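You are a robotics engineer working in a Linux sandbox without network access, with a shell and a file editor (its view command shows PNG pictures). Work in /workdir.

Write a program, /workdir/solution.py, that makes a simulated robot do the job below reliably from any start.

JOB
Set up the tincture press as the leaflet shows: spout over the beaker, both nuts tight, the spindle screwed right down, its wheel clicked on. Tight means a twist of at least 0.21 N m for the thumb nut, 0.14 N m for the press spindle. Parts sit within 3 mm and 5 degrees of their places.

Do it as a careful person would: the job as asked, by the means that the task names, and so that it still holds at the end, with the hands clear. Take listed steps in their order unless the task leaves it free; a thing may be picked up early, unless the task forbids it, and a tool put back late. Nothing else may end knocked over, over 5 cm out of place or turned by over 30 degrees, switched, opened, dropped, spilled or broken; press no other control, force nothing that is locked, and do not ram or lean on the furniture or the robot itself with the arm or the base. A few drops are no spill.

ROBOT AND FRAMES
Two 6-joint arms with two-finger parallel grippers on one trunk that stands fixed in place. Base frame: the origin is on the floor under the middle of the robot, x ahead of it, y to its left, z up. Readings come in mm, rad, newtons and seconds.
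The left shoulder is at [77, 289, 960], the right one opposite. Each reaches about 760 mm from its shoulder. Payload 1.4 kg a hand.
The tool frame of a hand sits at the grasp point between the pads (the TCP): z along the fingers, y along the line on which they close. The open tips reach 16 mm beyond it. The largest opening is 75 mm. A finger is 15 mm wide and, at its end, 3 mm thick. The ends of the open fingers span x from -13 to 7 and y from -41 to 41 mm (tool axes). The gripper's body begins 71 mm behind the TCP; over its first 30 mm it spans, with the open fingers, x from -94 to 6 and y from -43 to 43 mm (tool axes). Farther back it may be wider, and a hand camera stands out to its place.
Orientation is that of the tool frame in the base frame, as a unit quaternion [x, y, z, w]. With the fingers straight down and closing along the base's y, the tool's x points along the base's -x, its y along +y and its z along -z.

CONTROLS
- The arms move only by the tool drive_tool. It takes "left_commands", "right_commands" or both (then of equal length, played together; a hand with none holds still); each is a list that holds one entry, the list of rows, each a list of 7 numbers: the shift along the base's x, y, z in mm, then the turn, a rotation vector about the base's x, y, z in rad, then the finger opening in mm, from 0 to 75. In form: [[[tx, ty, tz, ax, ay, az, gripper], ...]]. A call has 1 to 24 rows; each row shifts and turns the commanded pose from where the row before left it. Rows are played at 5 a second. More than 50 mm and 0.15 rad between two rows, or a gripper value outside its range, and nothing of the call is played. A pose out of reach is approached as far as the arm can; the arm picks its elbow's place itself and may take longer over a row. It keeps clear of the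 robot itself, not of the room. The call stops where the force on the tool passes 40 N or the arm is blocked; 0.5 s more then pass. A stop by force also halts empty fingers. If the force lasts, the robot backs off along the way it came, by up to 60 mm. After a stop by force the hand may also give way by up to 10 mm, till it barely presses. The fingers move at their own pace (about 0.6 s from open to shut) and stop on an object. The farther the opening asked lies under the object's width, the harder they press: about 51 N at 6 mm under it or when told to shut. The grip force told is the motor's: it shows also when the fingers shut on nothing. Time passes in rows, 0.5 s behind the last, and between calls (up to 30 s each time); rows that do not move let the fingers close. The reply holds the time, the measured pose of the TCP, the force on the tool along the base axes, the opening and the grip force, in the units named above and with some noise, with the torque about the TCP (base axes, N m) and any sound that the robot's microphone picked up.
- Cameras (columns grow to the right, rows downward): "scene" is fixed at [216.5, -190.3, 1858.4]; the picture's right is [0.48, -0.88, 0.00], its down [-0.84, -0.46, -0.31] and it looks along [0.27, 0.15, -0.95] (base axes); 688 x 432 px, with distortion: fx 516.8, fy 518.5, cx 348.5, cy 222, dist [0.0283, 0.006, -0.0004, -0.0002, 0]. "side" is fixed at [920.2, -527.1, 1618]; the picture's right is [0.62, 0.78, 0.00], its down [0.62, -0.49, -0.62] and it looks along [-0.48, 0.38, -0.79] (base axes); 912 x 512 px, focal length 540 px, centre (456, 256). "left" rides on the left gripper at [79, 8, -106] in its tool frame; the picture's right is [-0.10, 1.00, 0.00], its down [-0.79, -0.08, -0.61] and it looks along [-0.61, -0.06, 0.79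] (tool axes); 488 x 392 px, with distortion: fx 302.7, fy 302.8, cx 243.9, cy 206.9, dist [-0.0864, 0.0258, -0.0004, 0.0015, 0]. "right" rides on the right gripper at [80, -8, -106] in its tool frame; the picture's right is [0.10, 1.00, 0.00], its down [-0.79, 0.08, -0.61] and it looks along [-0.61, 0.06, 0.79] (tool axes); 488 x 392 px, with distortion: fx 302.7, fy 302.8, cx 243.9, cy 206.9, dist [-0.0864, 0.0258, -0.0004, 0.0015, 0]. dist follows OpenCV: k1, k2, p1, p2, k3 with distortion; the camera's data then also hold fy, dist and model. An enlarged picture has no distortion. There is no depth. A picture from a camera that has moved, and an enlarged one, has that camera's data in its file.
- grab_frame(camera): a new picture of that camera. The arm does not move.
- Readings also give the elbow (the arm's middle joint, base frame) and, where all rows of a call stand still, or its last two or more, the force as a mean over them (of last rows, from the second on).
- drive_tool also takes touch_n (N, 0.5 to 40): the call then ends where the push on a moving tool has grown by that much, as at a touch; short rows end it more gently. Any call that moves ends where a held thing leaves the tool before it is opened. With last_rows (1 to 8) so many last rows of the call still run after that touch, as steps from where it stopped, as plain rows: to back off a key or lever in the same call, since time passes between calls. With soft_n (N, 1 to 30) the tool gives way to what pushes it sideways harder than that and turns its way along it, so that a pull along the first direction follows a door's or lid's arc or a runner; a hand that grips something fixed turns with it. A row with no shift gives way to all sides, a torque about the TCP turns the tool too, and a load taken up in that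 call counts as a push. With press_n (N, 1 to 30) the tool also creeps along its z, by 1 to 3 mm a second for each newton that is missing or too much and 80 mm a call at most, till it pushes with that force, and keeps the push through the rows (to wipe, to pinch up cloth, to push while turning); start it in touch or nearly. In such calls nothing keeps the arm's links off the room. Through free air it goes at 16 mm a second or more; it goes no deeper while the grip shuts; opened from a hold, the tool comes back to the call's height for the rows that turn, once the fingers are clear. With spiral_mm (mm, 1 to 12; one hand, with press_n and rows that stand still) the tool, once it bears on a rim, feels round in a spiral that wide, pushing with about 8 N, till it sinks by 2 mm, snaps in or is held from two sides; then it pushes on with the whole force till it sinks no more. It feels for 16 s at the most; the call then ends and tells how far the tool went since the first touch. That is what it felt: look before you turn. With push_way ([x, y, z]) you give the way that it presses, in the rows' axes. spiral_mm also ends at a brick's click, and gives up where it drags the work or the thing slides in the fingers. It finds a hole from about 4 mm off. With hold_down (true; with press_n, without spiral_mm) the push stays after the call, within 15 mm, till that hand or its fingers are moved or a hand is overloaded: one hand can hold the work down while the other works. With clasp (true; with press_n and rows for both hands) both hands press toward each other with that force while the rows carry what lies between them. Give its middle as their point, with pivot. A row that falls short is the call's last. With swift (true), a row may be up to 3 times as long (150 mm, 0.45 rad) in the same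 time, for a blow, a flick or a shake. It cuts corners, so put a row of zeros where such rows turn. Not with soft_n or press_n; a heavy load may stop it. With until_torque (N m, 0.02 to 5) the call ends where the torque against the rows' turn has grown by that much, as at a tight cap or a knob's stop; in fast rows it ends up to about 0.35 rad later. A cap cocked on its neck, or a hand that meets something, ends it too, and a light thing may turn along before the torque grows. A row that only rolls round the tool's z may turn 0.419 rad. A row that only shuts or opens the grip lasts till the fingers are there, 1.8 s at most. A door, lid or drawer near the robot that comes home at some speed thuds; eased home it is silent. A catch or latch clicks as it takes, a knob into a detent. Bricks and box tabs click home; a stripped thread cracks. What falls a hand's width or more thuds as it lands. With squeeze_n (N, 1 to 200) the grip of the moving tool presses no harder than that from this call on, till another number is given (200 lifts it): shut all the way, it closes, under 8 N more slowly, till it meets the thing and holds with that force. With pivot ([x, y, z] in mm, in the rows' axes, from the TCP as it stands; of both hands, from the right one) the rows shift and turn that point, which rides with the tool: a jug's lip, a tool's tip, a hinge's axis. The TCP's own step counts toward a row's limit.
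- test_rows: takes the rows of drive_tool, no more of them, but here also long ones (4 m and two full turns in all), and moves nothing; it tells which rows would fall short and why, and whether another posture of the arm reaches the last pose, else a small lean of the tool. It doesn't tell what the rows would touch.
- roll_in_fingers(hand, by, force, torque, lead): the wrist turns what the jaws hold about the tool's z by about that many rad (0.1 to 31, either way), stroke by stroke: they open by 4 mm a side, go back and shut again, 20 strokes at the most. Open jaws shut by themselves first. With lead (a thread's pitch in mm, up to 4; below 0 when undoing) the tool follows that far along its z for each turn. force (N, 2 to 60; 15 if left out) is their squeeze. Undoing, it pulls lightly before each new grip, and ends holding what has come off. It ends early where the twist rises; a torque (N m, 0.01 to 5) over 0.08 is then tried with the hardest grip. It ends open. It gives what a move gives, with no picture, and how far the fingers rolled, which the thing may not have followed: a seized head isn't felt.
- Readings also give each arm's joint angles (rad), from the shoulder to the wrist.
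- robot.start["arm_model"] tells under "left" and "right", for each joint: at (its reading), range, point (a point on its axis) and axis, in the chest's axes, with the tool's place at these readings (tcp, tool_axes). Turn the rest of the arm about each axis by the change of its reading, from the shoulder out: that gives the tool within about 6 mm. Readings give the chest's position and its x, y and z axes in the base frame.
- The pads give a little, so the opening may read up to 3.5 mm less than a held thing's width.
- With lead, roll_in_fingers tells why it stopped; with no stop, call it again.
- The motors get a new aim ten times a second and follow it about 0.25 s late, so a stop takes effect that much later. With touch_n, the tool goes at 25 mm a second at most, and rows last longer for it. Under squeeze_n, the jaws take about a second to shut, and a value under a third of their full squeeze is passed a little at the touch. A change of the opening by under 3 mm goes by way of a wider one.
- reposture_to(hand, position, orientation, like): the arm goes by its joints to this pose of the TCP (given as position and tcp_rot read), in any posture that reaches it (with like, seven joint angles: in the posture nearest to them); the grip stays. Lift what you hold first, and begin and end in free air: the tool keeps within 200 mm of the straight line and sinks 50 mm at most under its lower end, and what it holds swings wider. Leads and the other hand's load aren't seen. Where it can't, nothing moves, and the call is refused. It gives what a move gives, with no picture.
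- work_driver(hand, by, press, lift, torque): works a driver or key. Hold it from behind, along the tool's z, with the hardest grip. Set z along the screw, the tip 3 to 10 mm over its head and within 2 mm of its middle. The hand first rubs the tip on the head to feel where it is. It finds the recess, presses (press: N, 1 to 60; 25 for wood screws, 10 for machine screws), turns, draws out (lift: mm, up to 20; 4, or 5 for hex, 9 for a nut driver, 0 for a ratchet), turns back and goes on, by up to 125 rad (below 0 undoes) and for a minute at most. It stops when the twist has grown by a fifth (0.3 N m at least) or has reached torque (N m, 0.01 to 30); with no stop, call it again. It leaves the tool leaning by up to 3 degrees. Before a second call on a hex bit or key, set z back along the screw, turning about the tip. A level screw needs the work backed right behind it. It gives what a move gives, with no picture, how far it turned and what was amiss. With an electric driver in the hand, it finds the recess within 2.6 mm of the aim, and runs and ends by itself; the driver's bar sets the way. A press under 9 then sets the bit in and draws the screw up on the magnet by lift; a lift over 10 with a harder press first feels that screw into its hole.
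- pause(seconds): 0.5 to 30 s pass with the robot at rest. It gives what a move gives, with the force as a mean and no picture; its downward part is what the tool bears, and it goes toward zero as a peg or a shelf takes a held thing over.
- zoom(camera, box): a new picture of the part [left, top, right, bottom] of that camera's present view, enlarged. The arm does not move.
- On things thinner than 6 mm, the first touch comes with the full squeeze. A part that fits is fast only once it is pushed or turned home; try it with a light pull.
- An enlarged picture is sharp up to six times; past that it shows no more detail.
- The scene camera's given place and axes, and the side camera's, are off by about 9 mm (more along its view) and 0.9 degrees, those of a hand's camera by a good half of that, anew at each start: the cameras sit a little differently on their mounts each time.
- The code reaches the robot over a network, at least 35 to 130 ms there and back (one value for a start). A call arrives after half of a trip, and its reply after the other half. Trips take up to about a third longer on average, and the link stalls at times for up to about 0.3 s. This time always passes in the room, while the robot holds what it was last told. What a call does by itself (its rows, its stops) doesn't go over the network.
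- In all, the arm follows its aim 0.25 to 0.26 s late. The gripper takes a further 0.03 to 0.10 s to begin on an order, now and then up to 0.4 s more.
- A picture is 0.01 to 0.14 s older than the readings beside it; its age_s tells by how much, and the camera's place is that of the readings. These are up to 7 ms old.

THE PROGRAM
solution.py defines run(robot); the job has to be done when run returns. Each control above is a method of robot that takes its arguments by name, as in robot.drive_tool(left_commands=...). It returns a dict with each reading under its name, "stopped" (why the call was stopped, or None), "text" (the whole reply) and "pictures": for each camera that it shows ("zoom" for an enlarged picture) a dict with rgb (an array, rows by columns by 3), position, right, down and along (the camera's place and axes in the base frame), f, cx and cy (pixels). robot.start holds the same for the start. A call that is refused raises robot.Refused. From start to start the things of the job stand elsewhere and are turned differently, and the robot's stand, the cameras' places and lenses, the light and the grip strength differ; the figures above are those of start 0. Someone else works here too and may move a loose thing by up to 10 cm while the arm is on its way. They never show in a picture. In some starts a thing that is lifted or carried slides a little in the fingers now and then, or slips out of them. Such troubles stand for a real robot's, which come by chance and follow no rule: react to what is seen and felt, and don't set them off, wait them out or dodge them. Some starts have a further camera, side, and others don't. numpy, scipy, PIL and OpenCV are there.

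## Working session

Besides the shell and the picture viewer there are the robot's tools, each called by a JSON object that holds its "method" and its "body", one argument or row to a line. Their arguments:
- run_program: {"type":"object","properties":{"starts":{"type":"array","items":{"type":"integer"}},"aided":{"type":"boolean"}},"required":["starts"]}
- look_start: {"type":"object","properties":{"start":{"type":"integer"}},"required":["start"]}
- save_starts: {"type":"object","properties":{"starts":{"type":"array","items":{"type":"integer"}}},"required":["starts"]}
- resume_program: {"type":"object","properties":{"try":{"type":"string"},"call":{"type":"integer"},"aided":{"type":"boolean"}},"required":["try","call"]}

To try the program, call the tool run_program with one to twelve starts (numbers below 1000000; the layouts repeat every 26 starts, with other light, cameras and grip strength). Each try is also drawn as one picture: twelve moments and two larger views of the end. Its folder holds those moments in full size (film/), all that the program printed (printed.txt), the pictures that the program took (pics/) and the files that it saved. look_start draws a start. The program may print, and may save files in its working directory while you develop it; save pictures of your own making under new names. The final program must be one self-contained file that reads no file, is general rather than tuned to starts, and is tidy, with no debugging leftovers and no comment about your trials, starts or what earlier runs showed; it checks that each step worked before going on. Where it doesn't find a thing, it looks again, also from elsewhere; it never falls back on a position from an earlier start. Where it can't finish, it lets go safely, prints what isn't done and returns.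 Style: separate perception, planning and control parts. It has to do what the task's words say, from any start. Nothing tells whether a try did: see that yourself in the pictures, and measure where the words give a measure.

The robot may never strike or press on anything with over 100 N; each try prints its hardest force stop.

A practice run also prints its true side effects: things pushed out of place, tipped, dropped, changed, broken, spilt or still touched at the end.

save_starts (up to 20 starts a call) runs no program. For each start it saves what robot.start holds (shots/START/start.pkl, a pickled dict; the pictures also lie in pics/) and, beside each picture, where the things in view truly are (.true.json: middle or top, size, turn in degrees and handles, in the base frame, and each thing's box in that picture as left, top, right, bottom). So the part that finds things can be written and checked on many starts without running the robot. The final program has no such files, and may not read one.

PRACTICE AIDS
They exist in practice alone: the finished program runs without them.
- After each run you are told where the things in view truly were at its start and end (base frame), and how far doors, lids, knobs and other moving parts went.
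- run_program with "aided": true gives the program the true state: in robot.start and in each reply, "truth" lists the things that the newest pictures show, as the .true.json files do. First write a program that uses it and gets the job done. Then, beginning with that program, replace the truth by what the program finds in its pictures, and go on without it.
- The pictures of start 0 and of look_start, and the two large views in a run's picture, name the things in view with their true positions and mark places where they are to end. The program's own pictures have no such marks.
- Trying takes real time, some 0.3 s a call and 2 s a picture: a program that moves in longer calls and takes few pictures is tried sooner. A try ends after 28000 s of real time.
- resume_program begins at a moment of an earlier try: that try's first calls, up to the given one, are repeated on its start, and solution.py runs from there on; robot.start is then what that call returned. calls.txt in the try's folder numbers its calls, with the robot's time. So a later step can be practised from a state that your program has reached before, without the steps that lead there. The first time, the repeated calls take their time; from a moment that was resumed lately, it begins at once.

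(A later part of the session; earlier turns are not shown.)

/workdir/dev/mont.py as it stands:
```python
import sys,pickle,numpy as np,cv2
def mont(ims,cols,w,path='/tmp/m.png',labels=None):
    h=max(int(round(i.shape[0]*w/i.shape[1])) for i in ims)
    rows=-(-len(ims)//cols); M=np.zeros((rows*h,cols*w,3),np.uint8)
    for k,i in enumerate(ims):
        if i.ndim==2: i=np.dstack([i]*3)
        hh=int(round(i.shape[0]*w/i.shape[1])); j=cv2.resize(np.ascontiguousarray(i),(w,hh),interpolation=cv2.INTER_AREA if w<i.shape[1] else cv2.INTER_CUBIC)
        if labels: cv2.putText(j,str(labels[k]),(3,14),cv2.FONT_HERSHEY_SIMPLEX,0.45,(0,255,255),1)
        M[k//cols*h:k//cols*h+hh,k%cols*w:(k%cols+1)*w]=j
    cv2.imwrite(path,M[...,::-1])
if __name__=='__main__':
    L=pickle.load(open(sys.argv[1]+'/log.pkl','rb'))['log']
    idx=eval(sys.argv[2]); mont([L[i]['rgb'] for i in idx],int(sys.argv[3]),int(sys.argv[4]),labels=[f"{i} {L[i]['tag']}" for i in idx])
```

View /workdir/runs/024_start1/film.png

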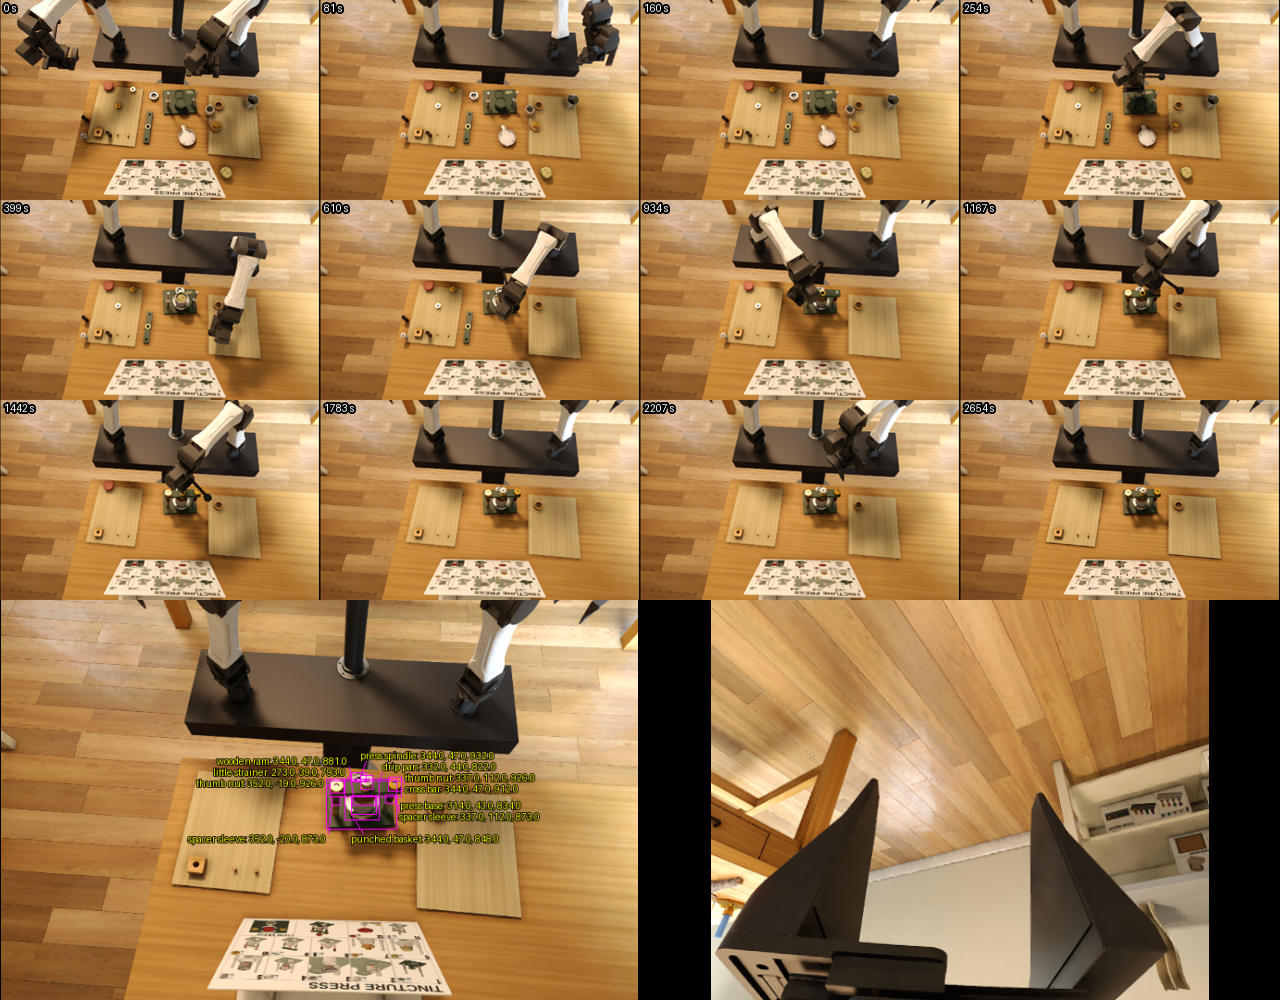

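```bash
cd /workdir; cat > dev/lg.sh <<'E'
#!/bin/bash
# compact log: settle lines folded.  lg.sh RUN FROMCALL TOCALL [width]
f=/workdir/runs/$1/log.txt
awk -v a=${2:-0} -v b=${3:-999999} '{ if (substr($0,1,1)=="[") n=substr($1,2)+0; if (n<a||n>b) next; if ($0 ~ /settle/) { s = s " " $NF } else { if (s!="") print "      settle" s; s=""; print } } END { if (s!="") print "      settle" s }' $f | sed -E 's/ +/ /g; s/\[ /[/g; s/ r[0-9]+\]/]/; s/ \]/]/g' | cut -c1-${4:-200}
E
dev/lg.sh 024_start1 600 1017
```

```text
[600 t826] DONE bar on the posts TRUE [344, 47, 913] [902, 923] y97 t0 want [338.9 41.3 912.3] #231
[600 t826] CHECKPOINT bar 600
[600 t826] take nut right cost 3.41 tilt -0.00 open 47.60 back [0. 0. 45.]
[602 t831] inspect nut 0.59 shift [2.3 -1.3 0.2] at [260.2 -223.1 756.] lean 1.41 TRUE [266, -217, 756] [748, 764] y-41 t0 #232
[604 t833] between 0.53 [2.8 3.1 -0.2 0.5 0. 0.]
 settle 2.48 1.49 1.41 1.11 0.63
[609 t839] width 28.80 29.60
[611 t840] load 0.48 [6. 7.7 -0.3 0.8 -0. -0.1] w 28.80 #233
[611 t840] bring 6.37 3.14
[614 t848] load 0.51 [0.6 5.6 -0.1 0. 0. -0.] w 28.80 #234
[615 t848] press 0.60 drift [-1. 4.7 -1.7 0.2 -0.1 1.7] ['#235', '#236']
 settle 2.06 1.46 1.37 1.31 1.34 1.25
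[622 t855] hover [-23.8 9.5 77.7 0.7 -0.4 14.1]
[623 t857] entered [-9.5 12. 79.6 1.5 -0.1 6.4]
[624 t857] load 0.52 [-0.9 -25.1 -0.1 0.3 0. -0.3] w 28.80 #237
[625 t857] press 0.61 drift [-1. 5.3 -0.4 0.6 -0.2 1.2] ['#238', '#239']
[625 t857] on thread [-1. -12.3 78.5 1.1 0. 7.1]
[626 t864] stroke True [-3.6 -12.3 -3.9 -1.7 -0. -3.1] [4.8 2.9 3.1] Mz 0.12 lag6 8.9 28.70
[627 t865] pull 0.42 [-6.9 -6.8 -8.7]
[635 t877] press 0.60 drift [-1.8 5.2 -0.7 0.9 -0.6 1.8] ['#240', '#241']
[635 t877] placed 0.52 [-3.1 -21.7 -261.4 0.9 -0.5 6.6] TRUE [352, -19, 934] [926, 942] y-94 t0 #242
[637 t879] seen 0.51 [-0.9 -6.4 0.5 0.2 -0.8 7.9] height 6.56 TRUE [352, -19, 934] [926, 942] y-94 t0 #243
 settle 3.28 0.88
[640 t891] stroke True [1.8 -7.3 1.6 -2.2 -0.9 -0.2] [7. 4.2 2.9] Mz 0.07 lag6 6.7 29.00
[643 t895] seen 0.52 [-1.3 -7.8 0.2 0.4 -0. 6.2] height 6.51 TRUE [352, -19, 933] [925, 941] y86 t0 #244
 settle 1.17
[645 t905] stroke True [0.8 -9.3 -3.6 -1.9 -0.9 1.] [5.5 3.6 3.5] Mz 0.09 lag6 10.2 29.20
[648 t909] seen 0.54 [-6.1 -10.4 0.3 0.1 0. 5.3] height 5.58 TRUE [352, -19, 933] [925, 941] y-92 t0 #245
 settle 1.22 0.80
[651 t920] stroke True [4.6 -12. -8.7 -1.3 -0.7 -0.1] [6.2 4.5 2.3] Mz 0.07 lag6 12.2 29.20
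[654 t923] seen 0.54 [-7.4 -10.3 0.5 0.4 0.1 5.] height 4.67 TRUE [352, -19, 932] [924, 940] y92 t0 #246
 settle 1.64 0.74
[657 t934] stroke True [-3.9 -16.1 -4.9 -2.5 -0.8 0.4] [1.9 0.1 1.4] Mz 0.08 lag6 10.7 28.70
[660 t938] seen 0.52 [-6.2 -2.3 0.9 -0.5 0. 4.4] height 4.07 TRUE [352, -19, 931] [923, 939] y-83 t0 #247
 settle 2.02 0.44
[663 t950] stroke True [0.3 -9.1 -6.5 -2.3 -1. 0.4] [6.8 3.9 3.5] Mz 0.09 lag6 14.3 28.50
[666 t954] seen 0.52 [-7.6 -6.2 1.2 -0.5 -0. 3.6] height 3.47 TRUE [352, -19, 930] [922, 938] y97 t0 #248
 settle 1.69 1.49
[670 t968] stroke True [3.3 -11.9 -14.4 -2.4 -0.6 1.1] [4.3 1.8 2.3] Mz 0.05 lag6 20.6 28.60
[673 t972] seen 0.52 [-6.7 -1.3 0.9 -0.1 0.1 3.4] height 2.79 TRUE [352, -19, 930] [922, 938] y-83 t0 #249
 settle 1.84 0.91
[676 t982] stroke True [0.9 -10.5 -10.3 -2.1 -0.9 0.5] [1.2 -0.7 1.] Mz 0.09 lag6 16.7 28.70
[679 t986] seen 0.54 [-6.2 0.9 1.1 -0.3 -0.2 2.7] height 2.34 TRUE [352, -19, 929] [921, 937] y96 t0 #250
 settle 2.02 1.20
[682 t997] stroke True [4. -12.3 -15. -2.1 -1. 1.2] [6.4 4.7 2.] Mz 0.03 lag6 20.5 28.70
[685 t1001] seen 0.53 [-1.1 4.8 0.1 -0.3 0. 1.9] height 1.79 TRUE [352, -19, 928] [920, 936] y-83 t0 #251
 settle 2.38 1.14
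[688 t1013] stroke True [0. -9. -6.5 -1.9 -0.8 0.7] [5.8 3.8 2.6] Mz 0.09 lag6 13.3 28.70
[691 t1017] seen 0.52 [-4.1 5.1 0.9 -0.2 -0.1 1.1] height 1.09 TRUE [352, -19, 927] [919, 935] y98 t0 #252
 settle 2.52 1.88
[695 t1029] stroke True [-1.7 -11.7 -10.2 -1.5 -1. 0.5] [5.4 3.4 3.3] Mz 0.09 lag6 15.1 28.60
[698 t1033] seen 0.54 [-3.6 7. 0.8 -0.3 -0.1 0.7] height 0.35 TRUE [352, -19, 927] [919, 935] y-83 t0 #253
 settle 2.37 1.64
[702 t1046] stroke True [1.6 -10.8 -8.3 -1.3 -0.8 1.5] [7.4 4.1 3.1] Mz 0.11 lag6 12.8 28.80
[705 t1049] seen 0.52 [-1.5 5.4 0.7 -0.4 0. -0.2] height -0.22 TRUE [352, -19, 926] [918, 934] y97 t0 #254
 settle 3.16 1.23
[709 t1056] STOP drive_tool stopped in row 4 (right hand): the torque grew by the amount asked; the commanded pose is now the measured one
[709 t1056] TROUBLE stopped in row 4 (right hand): the torque grew by the amount asked; the commanded pose is now the measured one
[709 t1056] stroke False [15.2 -2.9 -2846.8 0.1 0.6 1.4] [1.9 3.3 3.] Mz -0.12 lag6 0.0 28.70
[709 t1056] creep at height -0.22
[711 t1058] creep 25 turned 1 lag6 29 Mz 0.08 [-2.1 -3.2 0.1] []
[712 t1060] creep 50 turned 11 lag6 43 Mz 0.20 [-2.4 -3.1 0.5] []
[713 t1061] creep 75 turned 30 lag6 49 Mz 0.22 [-2.5 -3.7 -0.7] []
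[714 t1062] creep 100 turned 53 lag6 51 Mz 0.31 [-3. -4.7 0.1] []
[715 t1063] creep 125 turned 66 lag6 62 Mz 0.30 [-2.2 -2.7 -0.4] []
[716 t1065] creep 150 turned 96 lag6 57 Mz 0.24 [-4. -3.4 -0.5] []
[717 t1066] creep 175 turned 114 lag6 65 Mz 0.40 [-3.9 -4. 0.1] []
[718 t1067] creep 200 turned 138 lag6 65 Mz 0.39 [-2. -2.9 -0.5] []
[719 t1068] creep 225 turned 155 lag6 72 Mz 0.46 [-4.8 -5. 0.1] []
[724 t1071] press 0.57 drift [4.6 2.2 -2.6 0.3 -0. 0.2] ['#255', '#256']
[724 t1071] placed 0.55 [-36.5 -2. 0.3 0.2 -1.1 -0.9] TRUE [352, -19, 926] [918, 934] y72 t0 #257
[725 t1071] DONE first nut tight TRUE [352, -19, 926] [918, 934] y72 t0 want [346. -24.7 925.4] #258
[725 t1071] CHECKPOINT nut 725
[725 t1071] take nut right cost 4.53 tilt -30.00 open 47.60 back [0. 0. 45.]
[727 t1077] inspect nut 0.58 shift [0.2 -3.4 2.4] at [359.3 -291.7 758.2] lean 0.74 TRUE [368, -283, 756] [748, 764] y99 t0 #259
[729 t1079] between 0.60 [1.9 12.3 1.4 -1.4 0.9 0.6]
 settle 2.62 0.68
[731 t1082] width 29.10 29.60
[733 t1083] load 0.60 [-1.4 3. 0.8 0.3 0.1 0.2] w 29.10 #260
[733 t1083] bring 8.04 2.49
[735 t1089] load 0.60 [-0.6 -4.4 0.4 0.1 0. -0.1] w 29.10 #261
[736 t1089] press 0.65 drift [-0.1 1.8 -7.6 1.2 -1.3 0.5] ['#262', '#263']
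 settle 1.72 1.31 2.20 0.93 1.86 1.75
[743 t1097] hover [-5.9 -7.7 23. -0.4 0. 13.6]
[744 t1099] entered [-4.6 -6.7 39. -0.9 0. 9.3]
[745 t1099] load 0.60 [-5.2 0.2 3.1 0.1 -0. -0.1] w 29.10 #264
[746 t1099] press 0.66 drift [-3.5 3.3 0.8 1.6 -0.9 0.2] ['#265', '#266']
[746 t1099] on thread [4.4 -6.2 30.6 -1.5 -0.4 9.7]
[747 t1106] stroke True [-2.2 -1.7 -17.7 -1.2 -1.9 -2.3] [-4.6 -10.7 -3.4] Mz 0.12 lag6 24.5 29.10
[748 t1108] pull 0.83 [-5.1 -11.1 -7.]
[757 t1125] press 0.71 drift [6.9 8.5 -10.1 1. 1.5 -1.1] ['#267', '#268']
[757 t1125] placed 0.53 [-7.4 -22.6 916.1 0.4 -0. 7.4] TRUE [337, 112, 934] [926, 942] y71 t0 #269
[759 t1127] seen 0.49 [12.5 -26.6 -0.8 0.6 -0.2 7.3] height 7.39 TRUE [337, 112, 934] [926, 942] y71 t0 #270
 settle 1.12
[761 t1137] stroke True [-3.2 -23.8 4.2 -2.2 1.1 0.] [5.6 -4.5 1.2] Mz 0.10 lag6 4.0 28.50
[764 t1140] seen 0.53 [11.9 -37.7 -0.8 0.6 0. 6.6] height 6.59 TRUE [337, 112, 934] [926, 942] y-107 t0 #271
 settle 1.62 1.05
[767 t1151] stroke True [-9.5 -29.1 -0.6 -3.8 1. -1.1] [4.9 -4.3 2.5] Mz 0.08 lag6 -3.7 28.70
[770 t1155] seen 0.53 [1.8 -41.8 -0.5 0.6 -0.1 5.9] height 5.84 TRUE [337, 112, 933] [925, 941] y74 t0 #272
 settle 2.40 1.29
[774 t1167] stroke True [-3.6 -29.2 0.6 -5.3 0.9 -0.9] [4.3 -4.9 3.] Mz 0.10 lag6 -6.1 28.60
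[777 t1171] seen 0.51 [10.2 -35. -0.8 0.1 0.1 5.] height 5.11 TRUE [337, 112, 932] [924, 940] y-107 t0 #273
 settle 2.99 0.89
[780 t1183] stroke True [-2.2 -24. 2.4 -4.1 0.9 0.1] [4.3 -3.3 2.] Mz 0.08 lag6 -3.3 28.70
[783 t1186] seen 0.53 [5.8 -32.4 -0.4 -0.3 -0.2 4.7] height 4.29 TRUE [337, 112, 931] [923, 939] y74 t0 #274
 settle 2.34 1.46
[787 t1199] stroke True [-8.6 -33.8 -1. -5.2 0.7 -1.1] [1. 0.4 -0.1] Mz 0.04 lag6 -5.9 28.70
[790 t1202] seen 0.53 [10.3 -32. -0.6 0.2 0.1 3.9] height 3.73 TRUE [337, 112, 931] [923, 939] y-107 t0 #275
 settle 2.35 1.28
[794 t1214] stroke True [-9.4 -30.1 4.4 -4.1 0.9 -1.3] [5.7 -6.6 2.6] Mz 0.07 lag6 0.9 28.30
[797 t1218] seen 0.52 [8.3 -30.6 -0.5 0.1 -0. 3.1] height 3.06 TRUE [337, 112, 930] [922, 938] y73 t0 #276
 settle 3.05 1.72
[801 t1228] stroke True [-12.1 -27.4 2.3 -5.2 0.8 -1.1] [3.9 -4.7 3.4] Mz 0.09 lag6 -6.2 28.30
[804 t1232] seen 0.52 [9.3 -28.6 -0.4 0. -0. 2.2] height 2.32 TRUE [337, 112, 929] [921, 937] y-108 t0 #277
 settle 2.86 1.87
[808 t1245] stroke True [-15.2 -31. -0.5 -5.8 0.6 -1.5] [3.6 -4.7 2.5] Mz 0.10 lag6 -9.3 29.00
[811 t1248] seen 0.51 [8.3 -30.8 -0.4 -0. -1. 2.] height 1.52 TRUE [337, 112, 928] [920, 936] y72 t0 #278
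 settle 3.06 2.37
[815 t1260] stroke True [-12.3 -32.5 -1.7 -5.4 0.6 -0.9] [4.5 -5. 2.] Mz 0.08 lag6 -8.3 28.40
[818 t1263] seen 0.51 [5.5 -28.9 -0.4 -0.5 0. 1.1] height 1.02 TRUE [337, 112, 928] [920, 936] y-107 t0 #279
 settle 2.96 1.97
[822 t1275] stroke True [-10.7 -29.2 -0.6 -3.7 0.2 -1.2] [0. -1.6 0.5] Mz 0.07 lag6 -3.8 28.60
[825 t1278] seen 0.51 [5. -26. -0.3 -0.1 0.2 0.5] height 0.32 TRUE [337, 112, 927] [919, 935] y73 t0 #280
 settle 3.67 2.46
[829 t1290] stroke True [-16.1 -31.4 -1.9 -5.8 0.4 -0.8] [2.2 -1.3 1.] Mz 0.00 lag6 -10.6 28.60
[832 t1294] seen 0.50 [7.7 -29.4 -0.3 0.1 0.2 -0.8] height -0.37 TRUE [337, 112, 926] [918, 934] y-108 t0 #281
 settle 3.28 3.18
[836 t1303] STOP drive_tool stopped in row 9 (left hand): the torque grew by the amount asked; the commanded pose is now the measured one
[836 t1303] TROUBLE stopped in row 9 (left hand): the torque grew by the amount asked; the commanded pose is now the measured one
[836 t1303] stroke False [-7.4 -18.4 -2238.4 1.7 3.3 -0.7] [1.7 -0.9 1.5] Mz -0.15 lag6 0.0 28.60
[836 t1303] creep at height -0.60
[838 t1306] creep 25 turned 5 lag6 -26 Mz 0.13 [-3.4 2.9 0.3] []
[839 t1307] creep 50 turned 17 lag6 -36 Mz 0.23 [-4.5 3.3 0.] []
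[840 t1308] creep 75 turned 30 lag6 -48 Mz 0.25 [-3.9 2.8 -0.6] []
[841 t1309] creep 100 turned 51 lag6 -51 Mz 0.26 [-3.9 2.5 0.2] []
[842 t1310] creep 125 turned 79 lag6 -47 Mz 0.35 [-3.4 3.4 -1.] []
[843 t1312] creep 150 turned 93 lag6 -58 Mz 0.36 [-4.1 2.3 0.2] []
[844 t1313] creep 175 turned 120 lag6 -55 Mz 0.37 [-3.7 1.5 -0.4] []
[845 t1314] creep 200 turned 138 lag6 -61 Mz 0.41 [-2.2 1.4 -0.5] []
[850 t1317] press 0.61 drift [7.6 9.3 -8.7 0.2 2.7 -0.8] ['#282', '#283']
[850 t1317] placed 0.57 [-7.2 -28.2 -0.2 -0.1 -0.9 -0.2] TRUE [337, 112, 926] [918, 934] y-164 t0 #284
[851 t1317] DONE second nut tight TRUE [337, 112, 926] [918, 934] y-164 t0 want [331.8 107.2 925.] #285
[851 t1317] CHECKPOINT nut 851
[852 t1324] take spindle right cost 1.01 tilt -30.00 open 45.40 back [0. 0. 45.]
[854 t1329] inspect spindle 0.39 shift [3.4 -11.5 -5.7] at [540.8 -434.5 775.8] lean 0.73 TRUE [547, -416, 781] [748, 815] y165 t0 #286
[856 t1332] between 0.47 [-39.8 -20.8 3.9 -3.5 1.2 5.9]
 settle 7.29 2.13 2.10 1.44 1.50 1.45
[863 t1340] width 27.20 27.40
[865 t1341] load 0.51 [-12.3 7.5 6.5 -0.9 -0.2 -1.5] w 27.20 #287
[865 t1341] bring 7.64 2.62
[868 t1351] load 0.53 [5.3 5.5 -2.9 0.6 -0. -0.6] w 27.30 #288
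[869 t1351] press 0.60 drift [-2.4 2.6 -1.5 -0.6 -1.5 2.3] ['#289', '#290']
 settle 4.41 4.33 4.17 2.23 2.21 3.25
[876 t1359] hover [-24.1 26.9 70. 2. 1.7 24.5]
[877 t1361] entered [-29.7 29.3 82.4 1. -0.2 17.8]
[878 t1361] load 0.51 [-0.6 20.2 0.1 0.7 -0. -0.8] w 27.30 #291
[879 t1361] press 0.62 drift [0.6 -0.3 -4.3 -0.8 -0.4 1.5] ['#292', '#293']
[879 t1361] on thread [-18.5 46.8 84.2 -0.3 0.1 18.9]
[880 t1367] stroke True [-0.2 -0.4 -23.3 1.2 -1.5 1.7] [-2.9 -7. -4.5] Mz 0.07 lag6 28.6 27.30
[881 t1368] pull 0.60 [-3.7 -6.4 -6.2]
[891 t1386] press 0.59 drift [7.5 9. -8.8 0.2 2.8 -0.6] ['#294', '#295']
[891 t1386] placed 0.57 [-7.2 -6.2 2355.8 -0.6 0.2 14.8] TRUE [344, 47, 946] [913, 980] y-163 t0 #296
[893 t1388] seen 0.50 [4.2 -3.4 -1.2 -0.6 -0.1 14.9] height 14.75 TRUE [344, 47, 946] [913, 980] y-163 t0 #297
 settle 1.03
[895 t1398] stroke True [-9.9 0.9 -15. -0.8 0.3 1.1] [-3.7 2.3 -0.2] Mz 0.10 lag6 -26.9 27.60
[898 t1402] seen 0.48 [10.8 -2.9 -1.4 -0.5 0.6 12.2] height 13.86 TRUE [344, 47, 945] [911, 978] y25 t0 #298
 settle 1.50 0.71
[901 t1412] stroke True [-7.4 6.4 -16.7 0.8 0.4 1.6] [-7.6 4.8 -1.] Mz 0.07 lag6 -26.5 27.60
[904 t1416] seen 0.50 [-3.9 -0.4 0.8 -0.7 -0.6 10.5] height 12.05 TRUE [344, 47, 943] [909, 976] y-150 t0 #299
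 settle 2.75 0.76
[907 t1428] stroke True [-3.9 8.5 -16.5 0.7 0.5 -0.4] [-6.7 4.3 -0.2] Mz 0.10 lag6 -24.7 27.30
[910 t1432] seen 0.47 [6.9 2.2 -0.8 -0.6 -0. 8.5] height 10.31 TRUE [344, 47, 941] [907, 974] y34 t0 #300
 settle 2.09 0.55
[913 t1442] stroke True [-7.2 10.3 -20.6 1.2 0.1 2.] [-3.8 2.6 -0.1] Mz 0.08 lag6 -31.2 27.10
[916 t1446] seen 0.45 [9.4 2.9 -1.1 -0.7 0.3 6.8] height 8.45 TRUE [344, 47, 939] [905, 972] y-140 t0 #301
 settle 2.86 1.23
[920 t1457] stroke True [-3.3 10.2 -15.8 1.9 0.5 2.1] [-6.4 3.5 0.3] Mz 0.10 lag6 -23.5 27.00
[923 t1461] seen 0.47 [7.7 0.7 -0.8 -0.1 -0. 4.8] height 6.67 TRUE [344, 47, 937] [903, 970] y41 t0 #302
 settle 2.09 1.32
[927 t1473] stroke True [-13.4 6.1 -18.2 1.1 0.6 -1.5] [-4.2 1.8 0.1] Mz 0.08 lag6 -26.4 27.20
[930 t1478] seen 0.48 [3. 0.4 -0.6 -0.5 -0.1 3.2] height 4.78 TRUE [344, 47, 935] [901, 968] y-137 t0 #303
 settle 3.13 2.40
[934 t1490] stroke True [-12.3 5. -21.9 0.9 0.3 -1.5] [-4.6 3.5 -0.5] Mz 0.13 lag6 -29.6 27.10
[937 t1494] seen 0.48 [8.3 -3.8 -0.2 0.4 0.3 0.5] height 3.02 TRUE [344, 47, 933] [899, 966] y42 t0 #304
 settle 2.77 2.53
[941 t1502] STOP drive_tool stopped in row 8 (left hand): the torque grew by the amount asked; the commanded pose is now the measured one
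[941 t1502] TROUBLE stopped in row 8 (left hand): the torque grew by the amount asked; the commanded pose is now the measured one
[941 t1502] stroke False [-588.6 -22.5 -2244.6 -6. -2.7 -1.9] [-0.5 0.4 -0.6] Mz -0.11 lag6 0.0 27.30
[941 t1502] creep at height 1.78
[943 t1504] creep 25 turned 4 lag6 -26 Mz 0.20 [0.4 -1.5 2.2] []
[944 t1505] creep 50 turned 15 lag6 -40 Mz 0.28 [3.2 -3.2 4.5] []
[945 t1506] creep 75 turned 39 lag6 -41 Mz 0.28 [-1.3 0. -0.4] []
[946 t1508] creep 100 turned 62 lag6 -43 Mz 0.31 [4.9 -4.6 2.2] []
[947 t1509] creep 125 turned 88 lag6 -41 Mz 0.30 [-1.3 -0.8 2.3] []
[948 t1510] creep 150 turned 114 lag6 -41 Mz 0.31 [0.4 -0.9 0.] []
[949 t1511] creep 175 turned 135 lag6 -45 Mz 0.29 [-0.8 0. -0.2] []
[950 t1513] creep 200 turned 155 lag6 -50 Mz 0.32 [-2.2 1.2 0.3] []
[951 t1514] creep 225 turned 160 lag6 -70 Mz 0.58 [3.4 -4.2 4.5] []
[956 t1517] press 0.58 drift [4.7 1.6 -7.6 -0.6 2. -1.5] ['#305', '#306']
[956 t1517] placed 0.58 [-7.6 -4.4 0.1 0.1 0. -1.2] TRUE [344, 47, 932] [899, 966] y-13 t0 #307
[957 t1517] DONE spindle screwed down TRUE [344, 47, 932] [899, 966] y-13 t0 want [338.9 41.3 933.3] #308
[957 t1517] CHECKPOINT spindle 957
[959 t1526] take wheel right cost 2.28 tilt 24.00 open 73 back [0. 0. 45.]
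[961 t1531] inspect wheel 0.29 shift [2. -3.3 1.4] at [248.8 -359.6 761.4] lean 0.30 TRUE [257, -351, 760] [748, 772] y-80 t0 #309
[963 t1533] between 0.24 [5.7 18.4 0.2 -1.2 -0.3 0.7]
 settle 3.42 1.80 2.40 2.27 2.25 1.64
[970 t1541] width 55.70 55
[972 t1542] load 0.27 [13.1 -45.1 4.4 0.4 0.4 0.3] w 55.70 #310
[972 t1542] bring 2.44 0.00
[974 t1549] load 0.24 [0.8 -35.1 -4.2 0.8 0.7 -0.7] w 55.70 #311
[975 t1549] press 0.50 drift [-1.9 6.6 -0.3 0.1 0.4 1.1] ['#312', '#313']
 settle 4.91 3.37 3.26 3.00 3.56 3.43
[982 t1558] hover [7.3 30.7 -13.8 1.5 -1. 12.6]
[983 t1560] entered [3.1 26.9 -3.5 2.9 -2.9 8.7]
[985 t1561] lowered [1.6 25.9 -2.3 2.4 -3.2 8.4] [-0.7 -2. 2.5]
[986 t1567] wiggled [5.5 21. 8.5 1.9 -2.7 9.3]
[987 t1568] lowered [-1. 28. 9. 0.9 -3.6 8.2] [6.1 1. 7.7]
[988 t1568] #315 TRUE [341, 43, 978] [962, 994] y-171 t6
[989 t1572] press 6 [-4.7 39.7 9.2 -0.6 -4.1 7.7] [3.5 0.5 8.1] 
[990 t1572] #316 TRUE [341, 44, 978] [962, 994] y-171 t7 TRUE [344, 47, 932] [899, 966] y-13 t0
[991 t1576] press 12 [-3.6 77.6 5. -2.8 -3.7 6.7] [4. -3.6 12.5] 
[992 t1576] #317 TRUE [341, 46, 978] [961, 995] y-171 t9 TRUE [344, 47, 932] [899, 966] y-13 t0
[993 t1580] press 20 [-10.8 155.6 12.6 -12.6 -6. -3.5] [-3.2 -5.7 14.7] 
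[994 t1580] #318 TRUE [340, 53, 971] [940, 1003] y-172 t34 TRUE [344, 47, 932] [899, 966] y-13 t0
[995 t1583] STOP drive_tool stopped in row 10 (right hand): the force on the tool passed its limit at 40 N (the readings are from after the stop); the commanded pose is now the measured one
[995 t1583] press 28 [-29. 217.3 40.7 -32.9 -11.9 -25.4] [2. 0.5 2.1] stops so far: 1, the hardest at 40 N | stopped in row 10 (right hand): the force on the tool passed its limit at 40 N (the reading
[996 t1583] #319 TRUE [331, 73, 955] [919, 990] y-133 t138 TRUE [344, 47, 932] [899, 966] y-13 t0
[997 t1584] pull 1.18 [-5.1 1.1 -4.9]
[1003 t1588] press 0.51 drift [-0.3 5.6 -5.8 1.2 0.4 0.7] ['#320', '#321']
[1003 t1588] placed 0.14 [25.4 1.7 -0.2 -9.9 -0.3 0.4] TRUE [-33, 106, 155] [131, 180] y-129 t20 #322
[1003 t1588] SETBACK the wheel is not on the press
[1014 t1598] check press 0.65 [-1.8 0.3 -1.2 -0. 0.1 -0.1] #323
[1017 t1606] press 0.57 drift [4.4 12.3 -10. 0.3 1.6 0.1] ['#324', '#325']
[1017 t1606] placed 0.16 [4.1 -7.2 -523.3 4.7 -7.6 2.] TRUE [-33, 106, 155] [131, 180] y-129 t20 #326
[1017 t1606] SETBACK the wheel is not on the press
```

```bash
cd /workdir; cat dev/ld.py; python3 dev/ld.py 024_start1 "309 310 311 312 314 315 316 317 318" 3 500; dev/lg.sh 024_start1 241 330
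```

```text
import glob,pickle,sys,os,time,json
sys.path.insert(0,'/workdir/dev')
NODBG=1
exec(''.join(open(f).read() for f in sorted(glob.glob('/workdir/src/*.py'))))
from mont import mont
np.set_printoptions(suppress=True,linewidth=200,precision=2)
class _N:
    def __getattr__(s,k): return lambda *a,**k:None
D=_N()
def rundir(r):
    return r if os.path.isdir(str(r)) else sorted(glob.glob('/workdir/runs/%s*'%r))[-1]
def pics(r):
    out=[]
    with open(rundir(r)+'/pics.pkl','rb') as f:
        while True:
            try: d=pickle.load(f)
            except EOFError: return out
            out.append(d)
def P(d): return Picture(cv2.imdecode(d['jpg'],1),d['focal'],d['centre'],d['pose'],d['mount'],d['opening'])
def TH(l): return [Thing(k,p) for k,p in l]
def overlay(pic,things,hiders=(),k=2,col=(0,255,255),im=None):
    if im is None: im=cv2.resize(pic.rgb,None,fx=k,fy=k,interpolation=cv2.INTER_CUBIC)
    if things:
        u=np.round((pic.pixels(visible_edges(pic,things,hiders,spacing=4)[0])+.5)*k-.5).astype(int)
        for x,y in u: im[max(y-1,0):y+1,max(x-1,0):x+1]=col
    return im
def show(r,idx,cols=3,w=488,raw=False):
    L=pics(r); idx=[i for i in idx if i<len(L)]
    mont([overlay(P(L[i]),[] if raw else TH(L[i]['things']),TH(L[i]['hiders'])) for i in idx],cols,w,labels=['%d %s'%(i,L[i]['tag']) for i in idx])
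def ck(r,n):
    st=pickle.load(open(rundir(r)+'/ck_%d.pkl'%n,'rb')); things=TH(st['things']); models={s:ArmModel(s,a[0],a[1]) for s,a in st['arms'].items()}
    return st,things,[things[i] for i in st['press']],models
if __name__=='__main__':
    a=sys.argv; show(a[1],eval(a[2]),int(a[3]) if len(a)>3 else 3,int(a[4]) if len(a)>4 else 488,len(a)>5)
[241 t383] DONE pouch in the basket TRUE [345, 47, 842] [820, 864] y-131 t0 want [338.9 41.3 842.] #95
[241 t383] CHECKPOINT pouch 241
[241 t383] take ram left cost 1.37 tilt -0.00 open 39.60 back [0. 0. 45.]
[244 t392] inspect ram 0.75 shift [-4.4 2.9 -1.2] at [432.9 225.2 763.8] lean 0.63 TRUE [440, 228, 765] [748, 782] y-147 t0 #96
[246 t394] between 0.71 [3.5 -5. 0.2 0. -0.1 -0.6]
 settle 1.44 0.61
[248 t397] width 20.80 21.60
[250 t398] load 0.62 [-0.3 1.2 -0.1 0.9 0.1 -0.6] w 20.80 #97
[250 t398] bring 3.15 0.00
[252 t402] load 0.64 [4.9 2.3 0. -0.1 0. 0.1] w 21.00 #98
[253 t402] press 0.53 drift [5.5 7.3 7.3 -1.5 0.8 -2.] ['#99', '#100']
 settle 1.02 1.04 1.71 0.95 0.86
[258 t408] hover [10.1 -20.9 83. 0.3 -0.4 17.1]
[259 t410] entered [26.8 7.1 83.2 -2.4 1. 4.5]
[260 t411] lowered [-0.2 -3.2 -5.2 -0.3 0. 1.9] [2.6 -3.6 1.8]
[261 t411] load 0.66 [-1.6 -2.4 -0. 0.3 -0. -0.6] w 21.00 #101
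[262 t411] press 0.56 drift [0.8 4.6 9.9 -1.4 0.4 -2.2] ['#102', '#103']
[262 t411] inserted [5.4 -3.3 -7.8 -0.5 0.6 2.7]
[264 t414] load 0.66 [5.4 0.5 0. -0.3 -0. 0.5] w 21.00 #104
[265 t414] press 0.56 drift [1.8 7.1 9.3 -2.5 0.9 -2.6] ['#105', '#106']
 settle 1.49 1.20 1.11 1.02 1.62 1.41
[272 t422] hover [-15.5 -14.1 -49.3 1.1 -0.3 15.3]
[273 t423] entered [1.8 14.6 -48.8 -1.2 1.4 3.8]
[274 t424] lowered [-4.2 -2.6 -9.9 0.5 -0.8 2.5] [5. -4.1 1.9]
[275 t430] wiggled [-8.2 -5.6 -4.9 0.7 -0. 2.1]
[276 t431] lowered [-6.7 -4.1 -1.5 0. -0.5 1.8] [1.5 -0.7 4.5]
[277 t431] load 0.66 [0.2 0.4 -0.1 0.3 0. -0.4] w 21.00 #107
[278 t431] press 0.55 drift [2.3 4.6 5. -1.6 0.7 -3.1] ['#108', '#109']
[278 t431] inserted [-7.3 -1.1 2.8 -1.1 -0.2 2.7]
[280 t433] load 0.65 [0.2 -2.1 -0. -0.3 -0. 0.4] w 21.00 #110
[281 t433] press 0.55 drift [2. 4.7 7.8 -2.5 0.4 -2.5] ['#111', '#112']
 settle 1.41 1.11 0.40
[284 t438] hover [-12.9 -1.1 -35. 1.6 -0.6 16.3]
[285 t439] entered [0.6 22.9 -34.5 -0.6 0.7 6.4]
[286 t440] lowered [-3.5 1. -3.9 0.5 0.3 2.3] [7.2 -4.5 4.2]
[287 t446] wiggled [-2.4 -3.8 -3.9 0.5 1.2 2.3]
[288 t446] lowered [-1.8 -3.2 -5.7 0.3 0.5 1.6] [-0.1 2.3 3.]
[289 t446] load 0.67 [1.4 -3.5 0. 0.3 0. -0.5] w 21.00 #113
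[290 t446] press 0.55 drift [2.7 4.2 6. -1.8 0.1 -3.2] ['#114', '#115']
[290 t446] inserted [-4.9 -5.7 -3.8 -0.6 0.8 2.8]
[292 t449] load 0.67 [3. -1.5 0. -0.3 -0. 0.5] w 21.00 #116
[293 t449] press 0.57 drift [2.2 5.7 6.6 -2.7 0.3 -2.6] ['#117', '#118']
 settle 0.61 0.44
[295 t452] hover [-3.4 -11.4 5.5 -0.2 0. 15.1]
[296 t454] entered [4.4 2.8 5.7 -1.4 0.6 8.4]
[297 t455] lowered [-1.1 0.4 -4.5 -0.7 0. 1.8] [3.5 -4.1 6.2]
[298 t455] load 0.61 [-2.7 1. -0.1 0.3 0.1 -0.5] w 21.00 #119
[299 t455] press 0.54 drift [-0.3 5.2 5.2 -1.7 0.4 -3.] ['#120', '#121']
[299 t455] inserted [4.4 1.1 -3. -1.9 0.1 2.8]
[301 t457] load 0.67 [1.5 -0.7 0. -0.3 -0.1 0.6] w 21.00 #122
[302 t457] press 0.55 drift [2.2 6.5 7.9 -2.9 0.6 -2.7] ['#123', '#124']
 settle 0.94 0.34
[304 t461] hover [-4.1 -7.7 -11.1 2. -0.8 16.2]
[305 t462] entered [13.3 19.8 -10.8 -1.2 1.4 5.2]
[306 t463] lowered [-4.6 -8.4 -4.9 0.7 -0.1 2.4] [4.6 -4.5 4.]
[307 t469] wiggled [-9.6 -5.5 -1.5 0.7 0.2 2.]
[308 t469] lowered [-8.6 -5.7 -0.7 0.5 -0.2 1.8] [1. 0.6 3.4]
[309 t469] load 0.62 [0.4 -5.4 -0.1 0.2 0. -0.4] w 21.00 #125
[310 t469] press 0.53 drift [0.6 3.6 5.1 -1.6 0.4 -3.4] ['#126', '#127']
[310 t469] inserted [-8.7 -7.9 2.1 -0.8 -0. 3.]
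[312 t472] load 0.66 [-0.2 5. -0. -0.2 -0. 0.4] w 21.00 #128
[313 t472] press 0.55 drift [2.5 6.4 7.1 -2.8 0.5 -2.8] ['#129', '#130']
 settle 1.11 0.64 0.67 0.69 0.53
[318 t478] hover [-2.2 -6.2 22.4 -1. 0.4 15.2]
[319 t480] entered [10.4 13.2 22.6 -2.1 1.2 5.9]
[320 t481] lowered [-2.8 -5. -2.8 1. 0.3 2.7] [3.9 -3.7 3.2]
[321 t486] wiggled [-6.3 -3.1 -4.6 1.1 0.5 2.4]
[322 t487] lowered [-5.5 -2. -3.8 0.7 0.6 1.6] [-2.7 2.4 4.1]
[323 t487] load 0.58 [0.7 4. 0. 0.1 -0. -0.2] w 21.00 #131
[324 t487] press 0.52 drift [4. 3.4 8.2 -2. 0.5 -3.6] ['#132', '#133']
[324 t487] inserted [-6.6 5. -4.9 -0.3 0.7 2.6]
[325 t490] SETBACK the ram does not go in
[326 t490] load 0.66 [-0.2 -6.6 -0. -0.1 -0. 0.2] w 21.00 #134
[328 t494] load 0.65 [-4. -3.1 -0.1 0. -0. -0.1] w 21.00 #135
[329 t496] down [495.9 269.9 762.3] [-0.6 3.2 -1.6 -0.2 -0.3 -2.7]Traceback (most recent call last):
  File "/workdir/dev/ld.py", line 34, in <module>
    a=sys.argv; show(a[1],eval(a[2]),int(a[3]) if len(a)>3 else 3,int(a[4]) if len(a)>4 else 488,len(a)>5)
                          ~~~~^^^^^^
  File "<string>", line 1
    309 310 311 312 314 315 316 317 318
        ^^^
SyntaxError: invalid syntax
```

View /tmp/m.png

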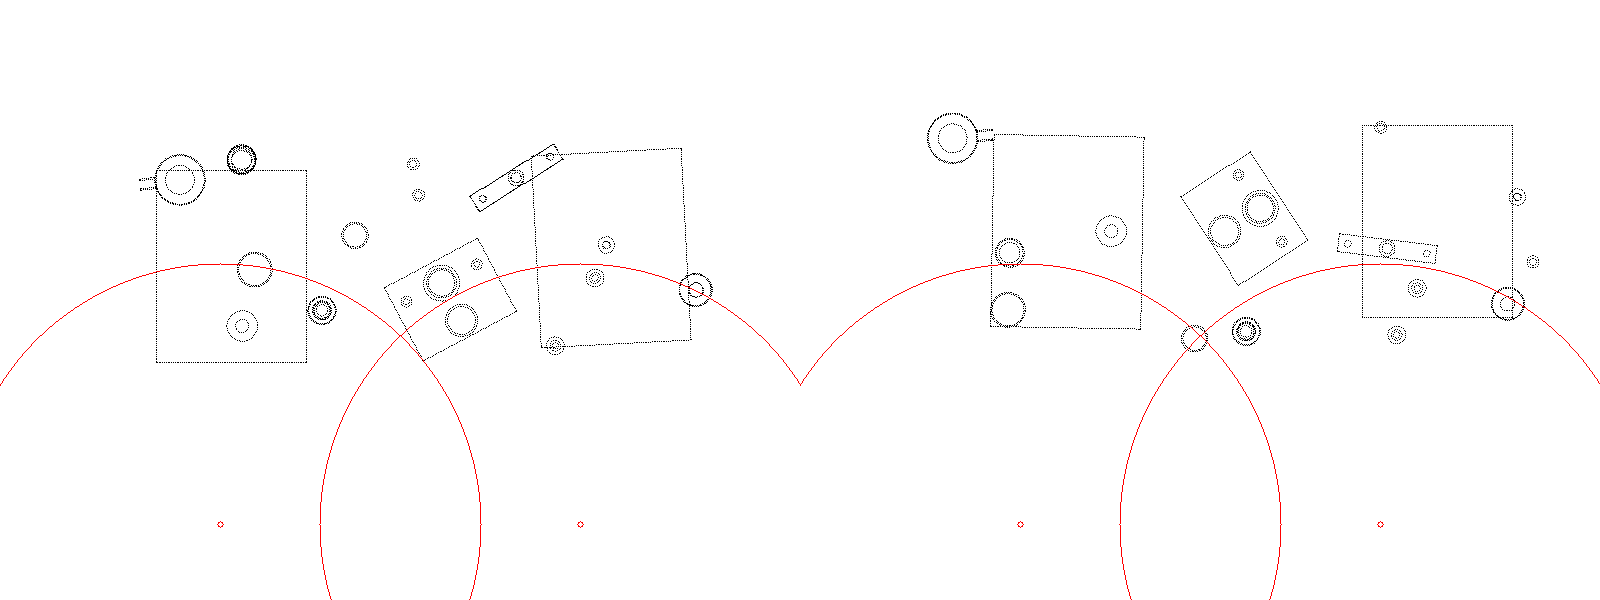

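```bash
cd /workdir; python3 dev/ld.py 024_start1 "309,310,311,312,314,315,316,317,318" 3 520
```

```text
(no output)
```

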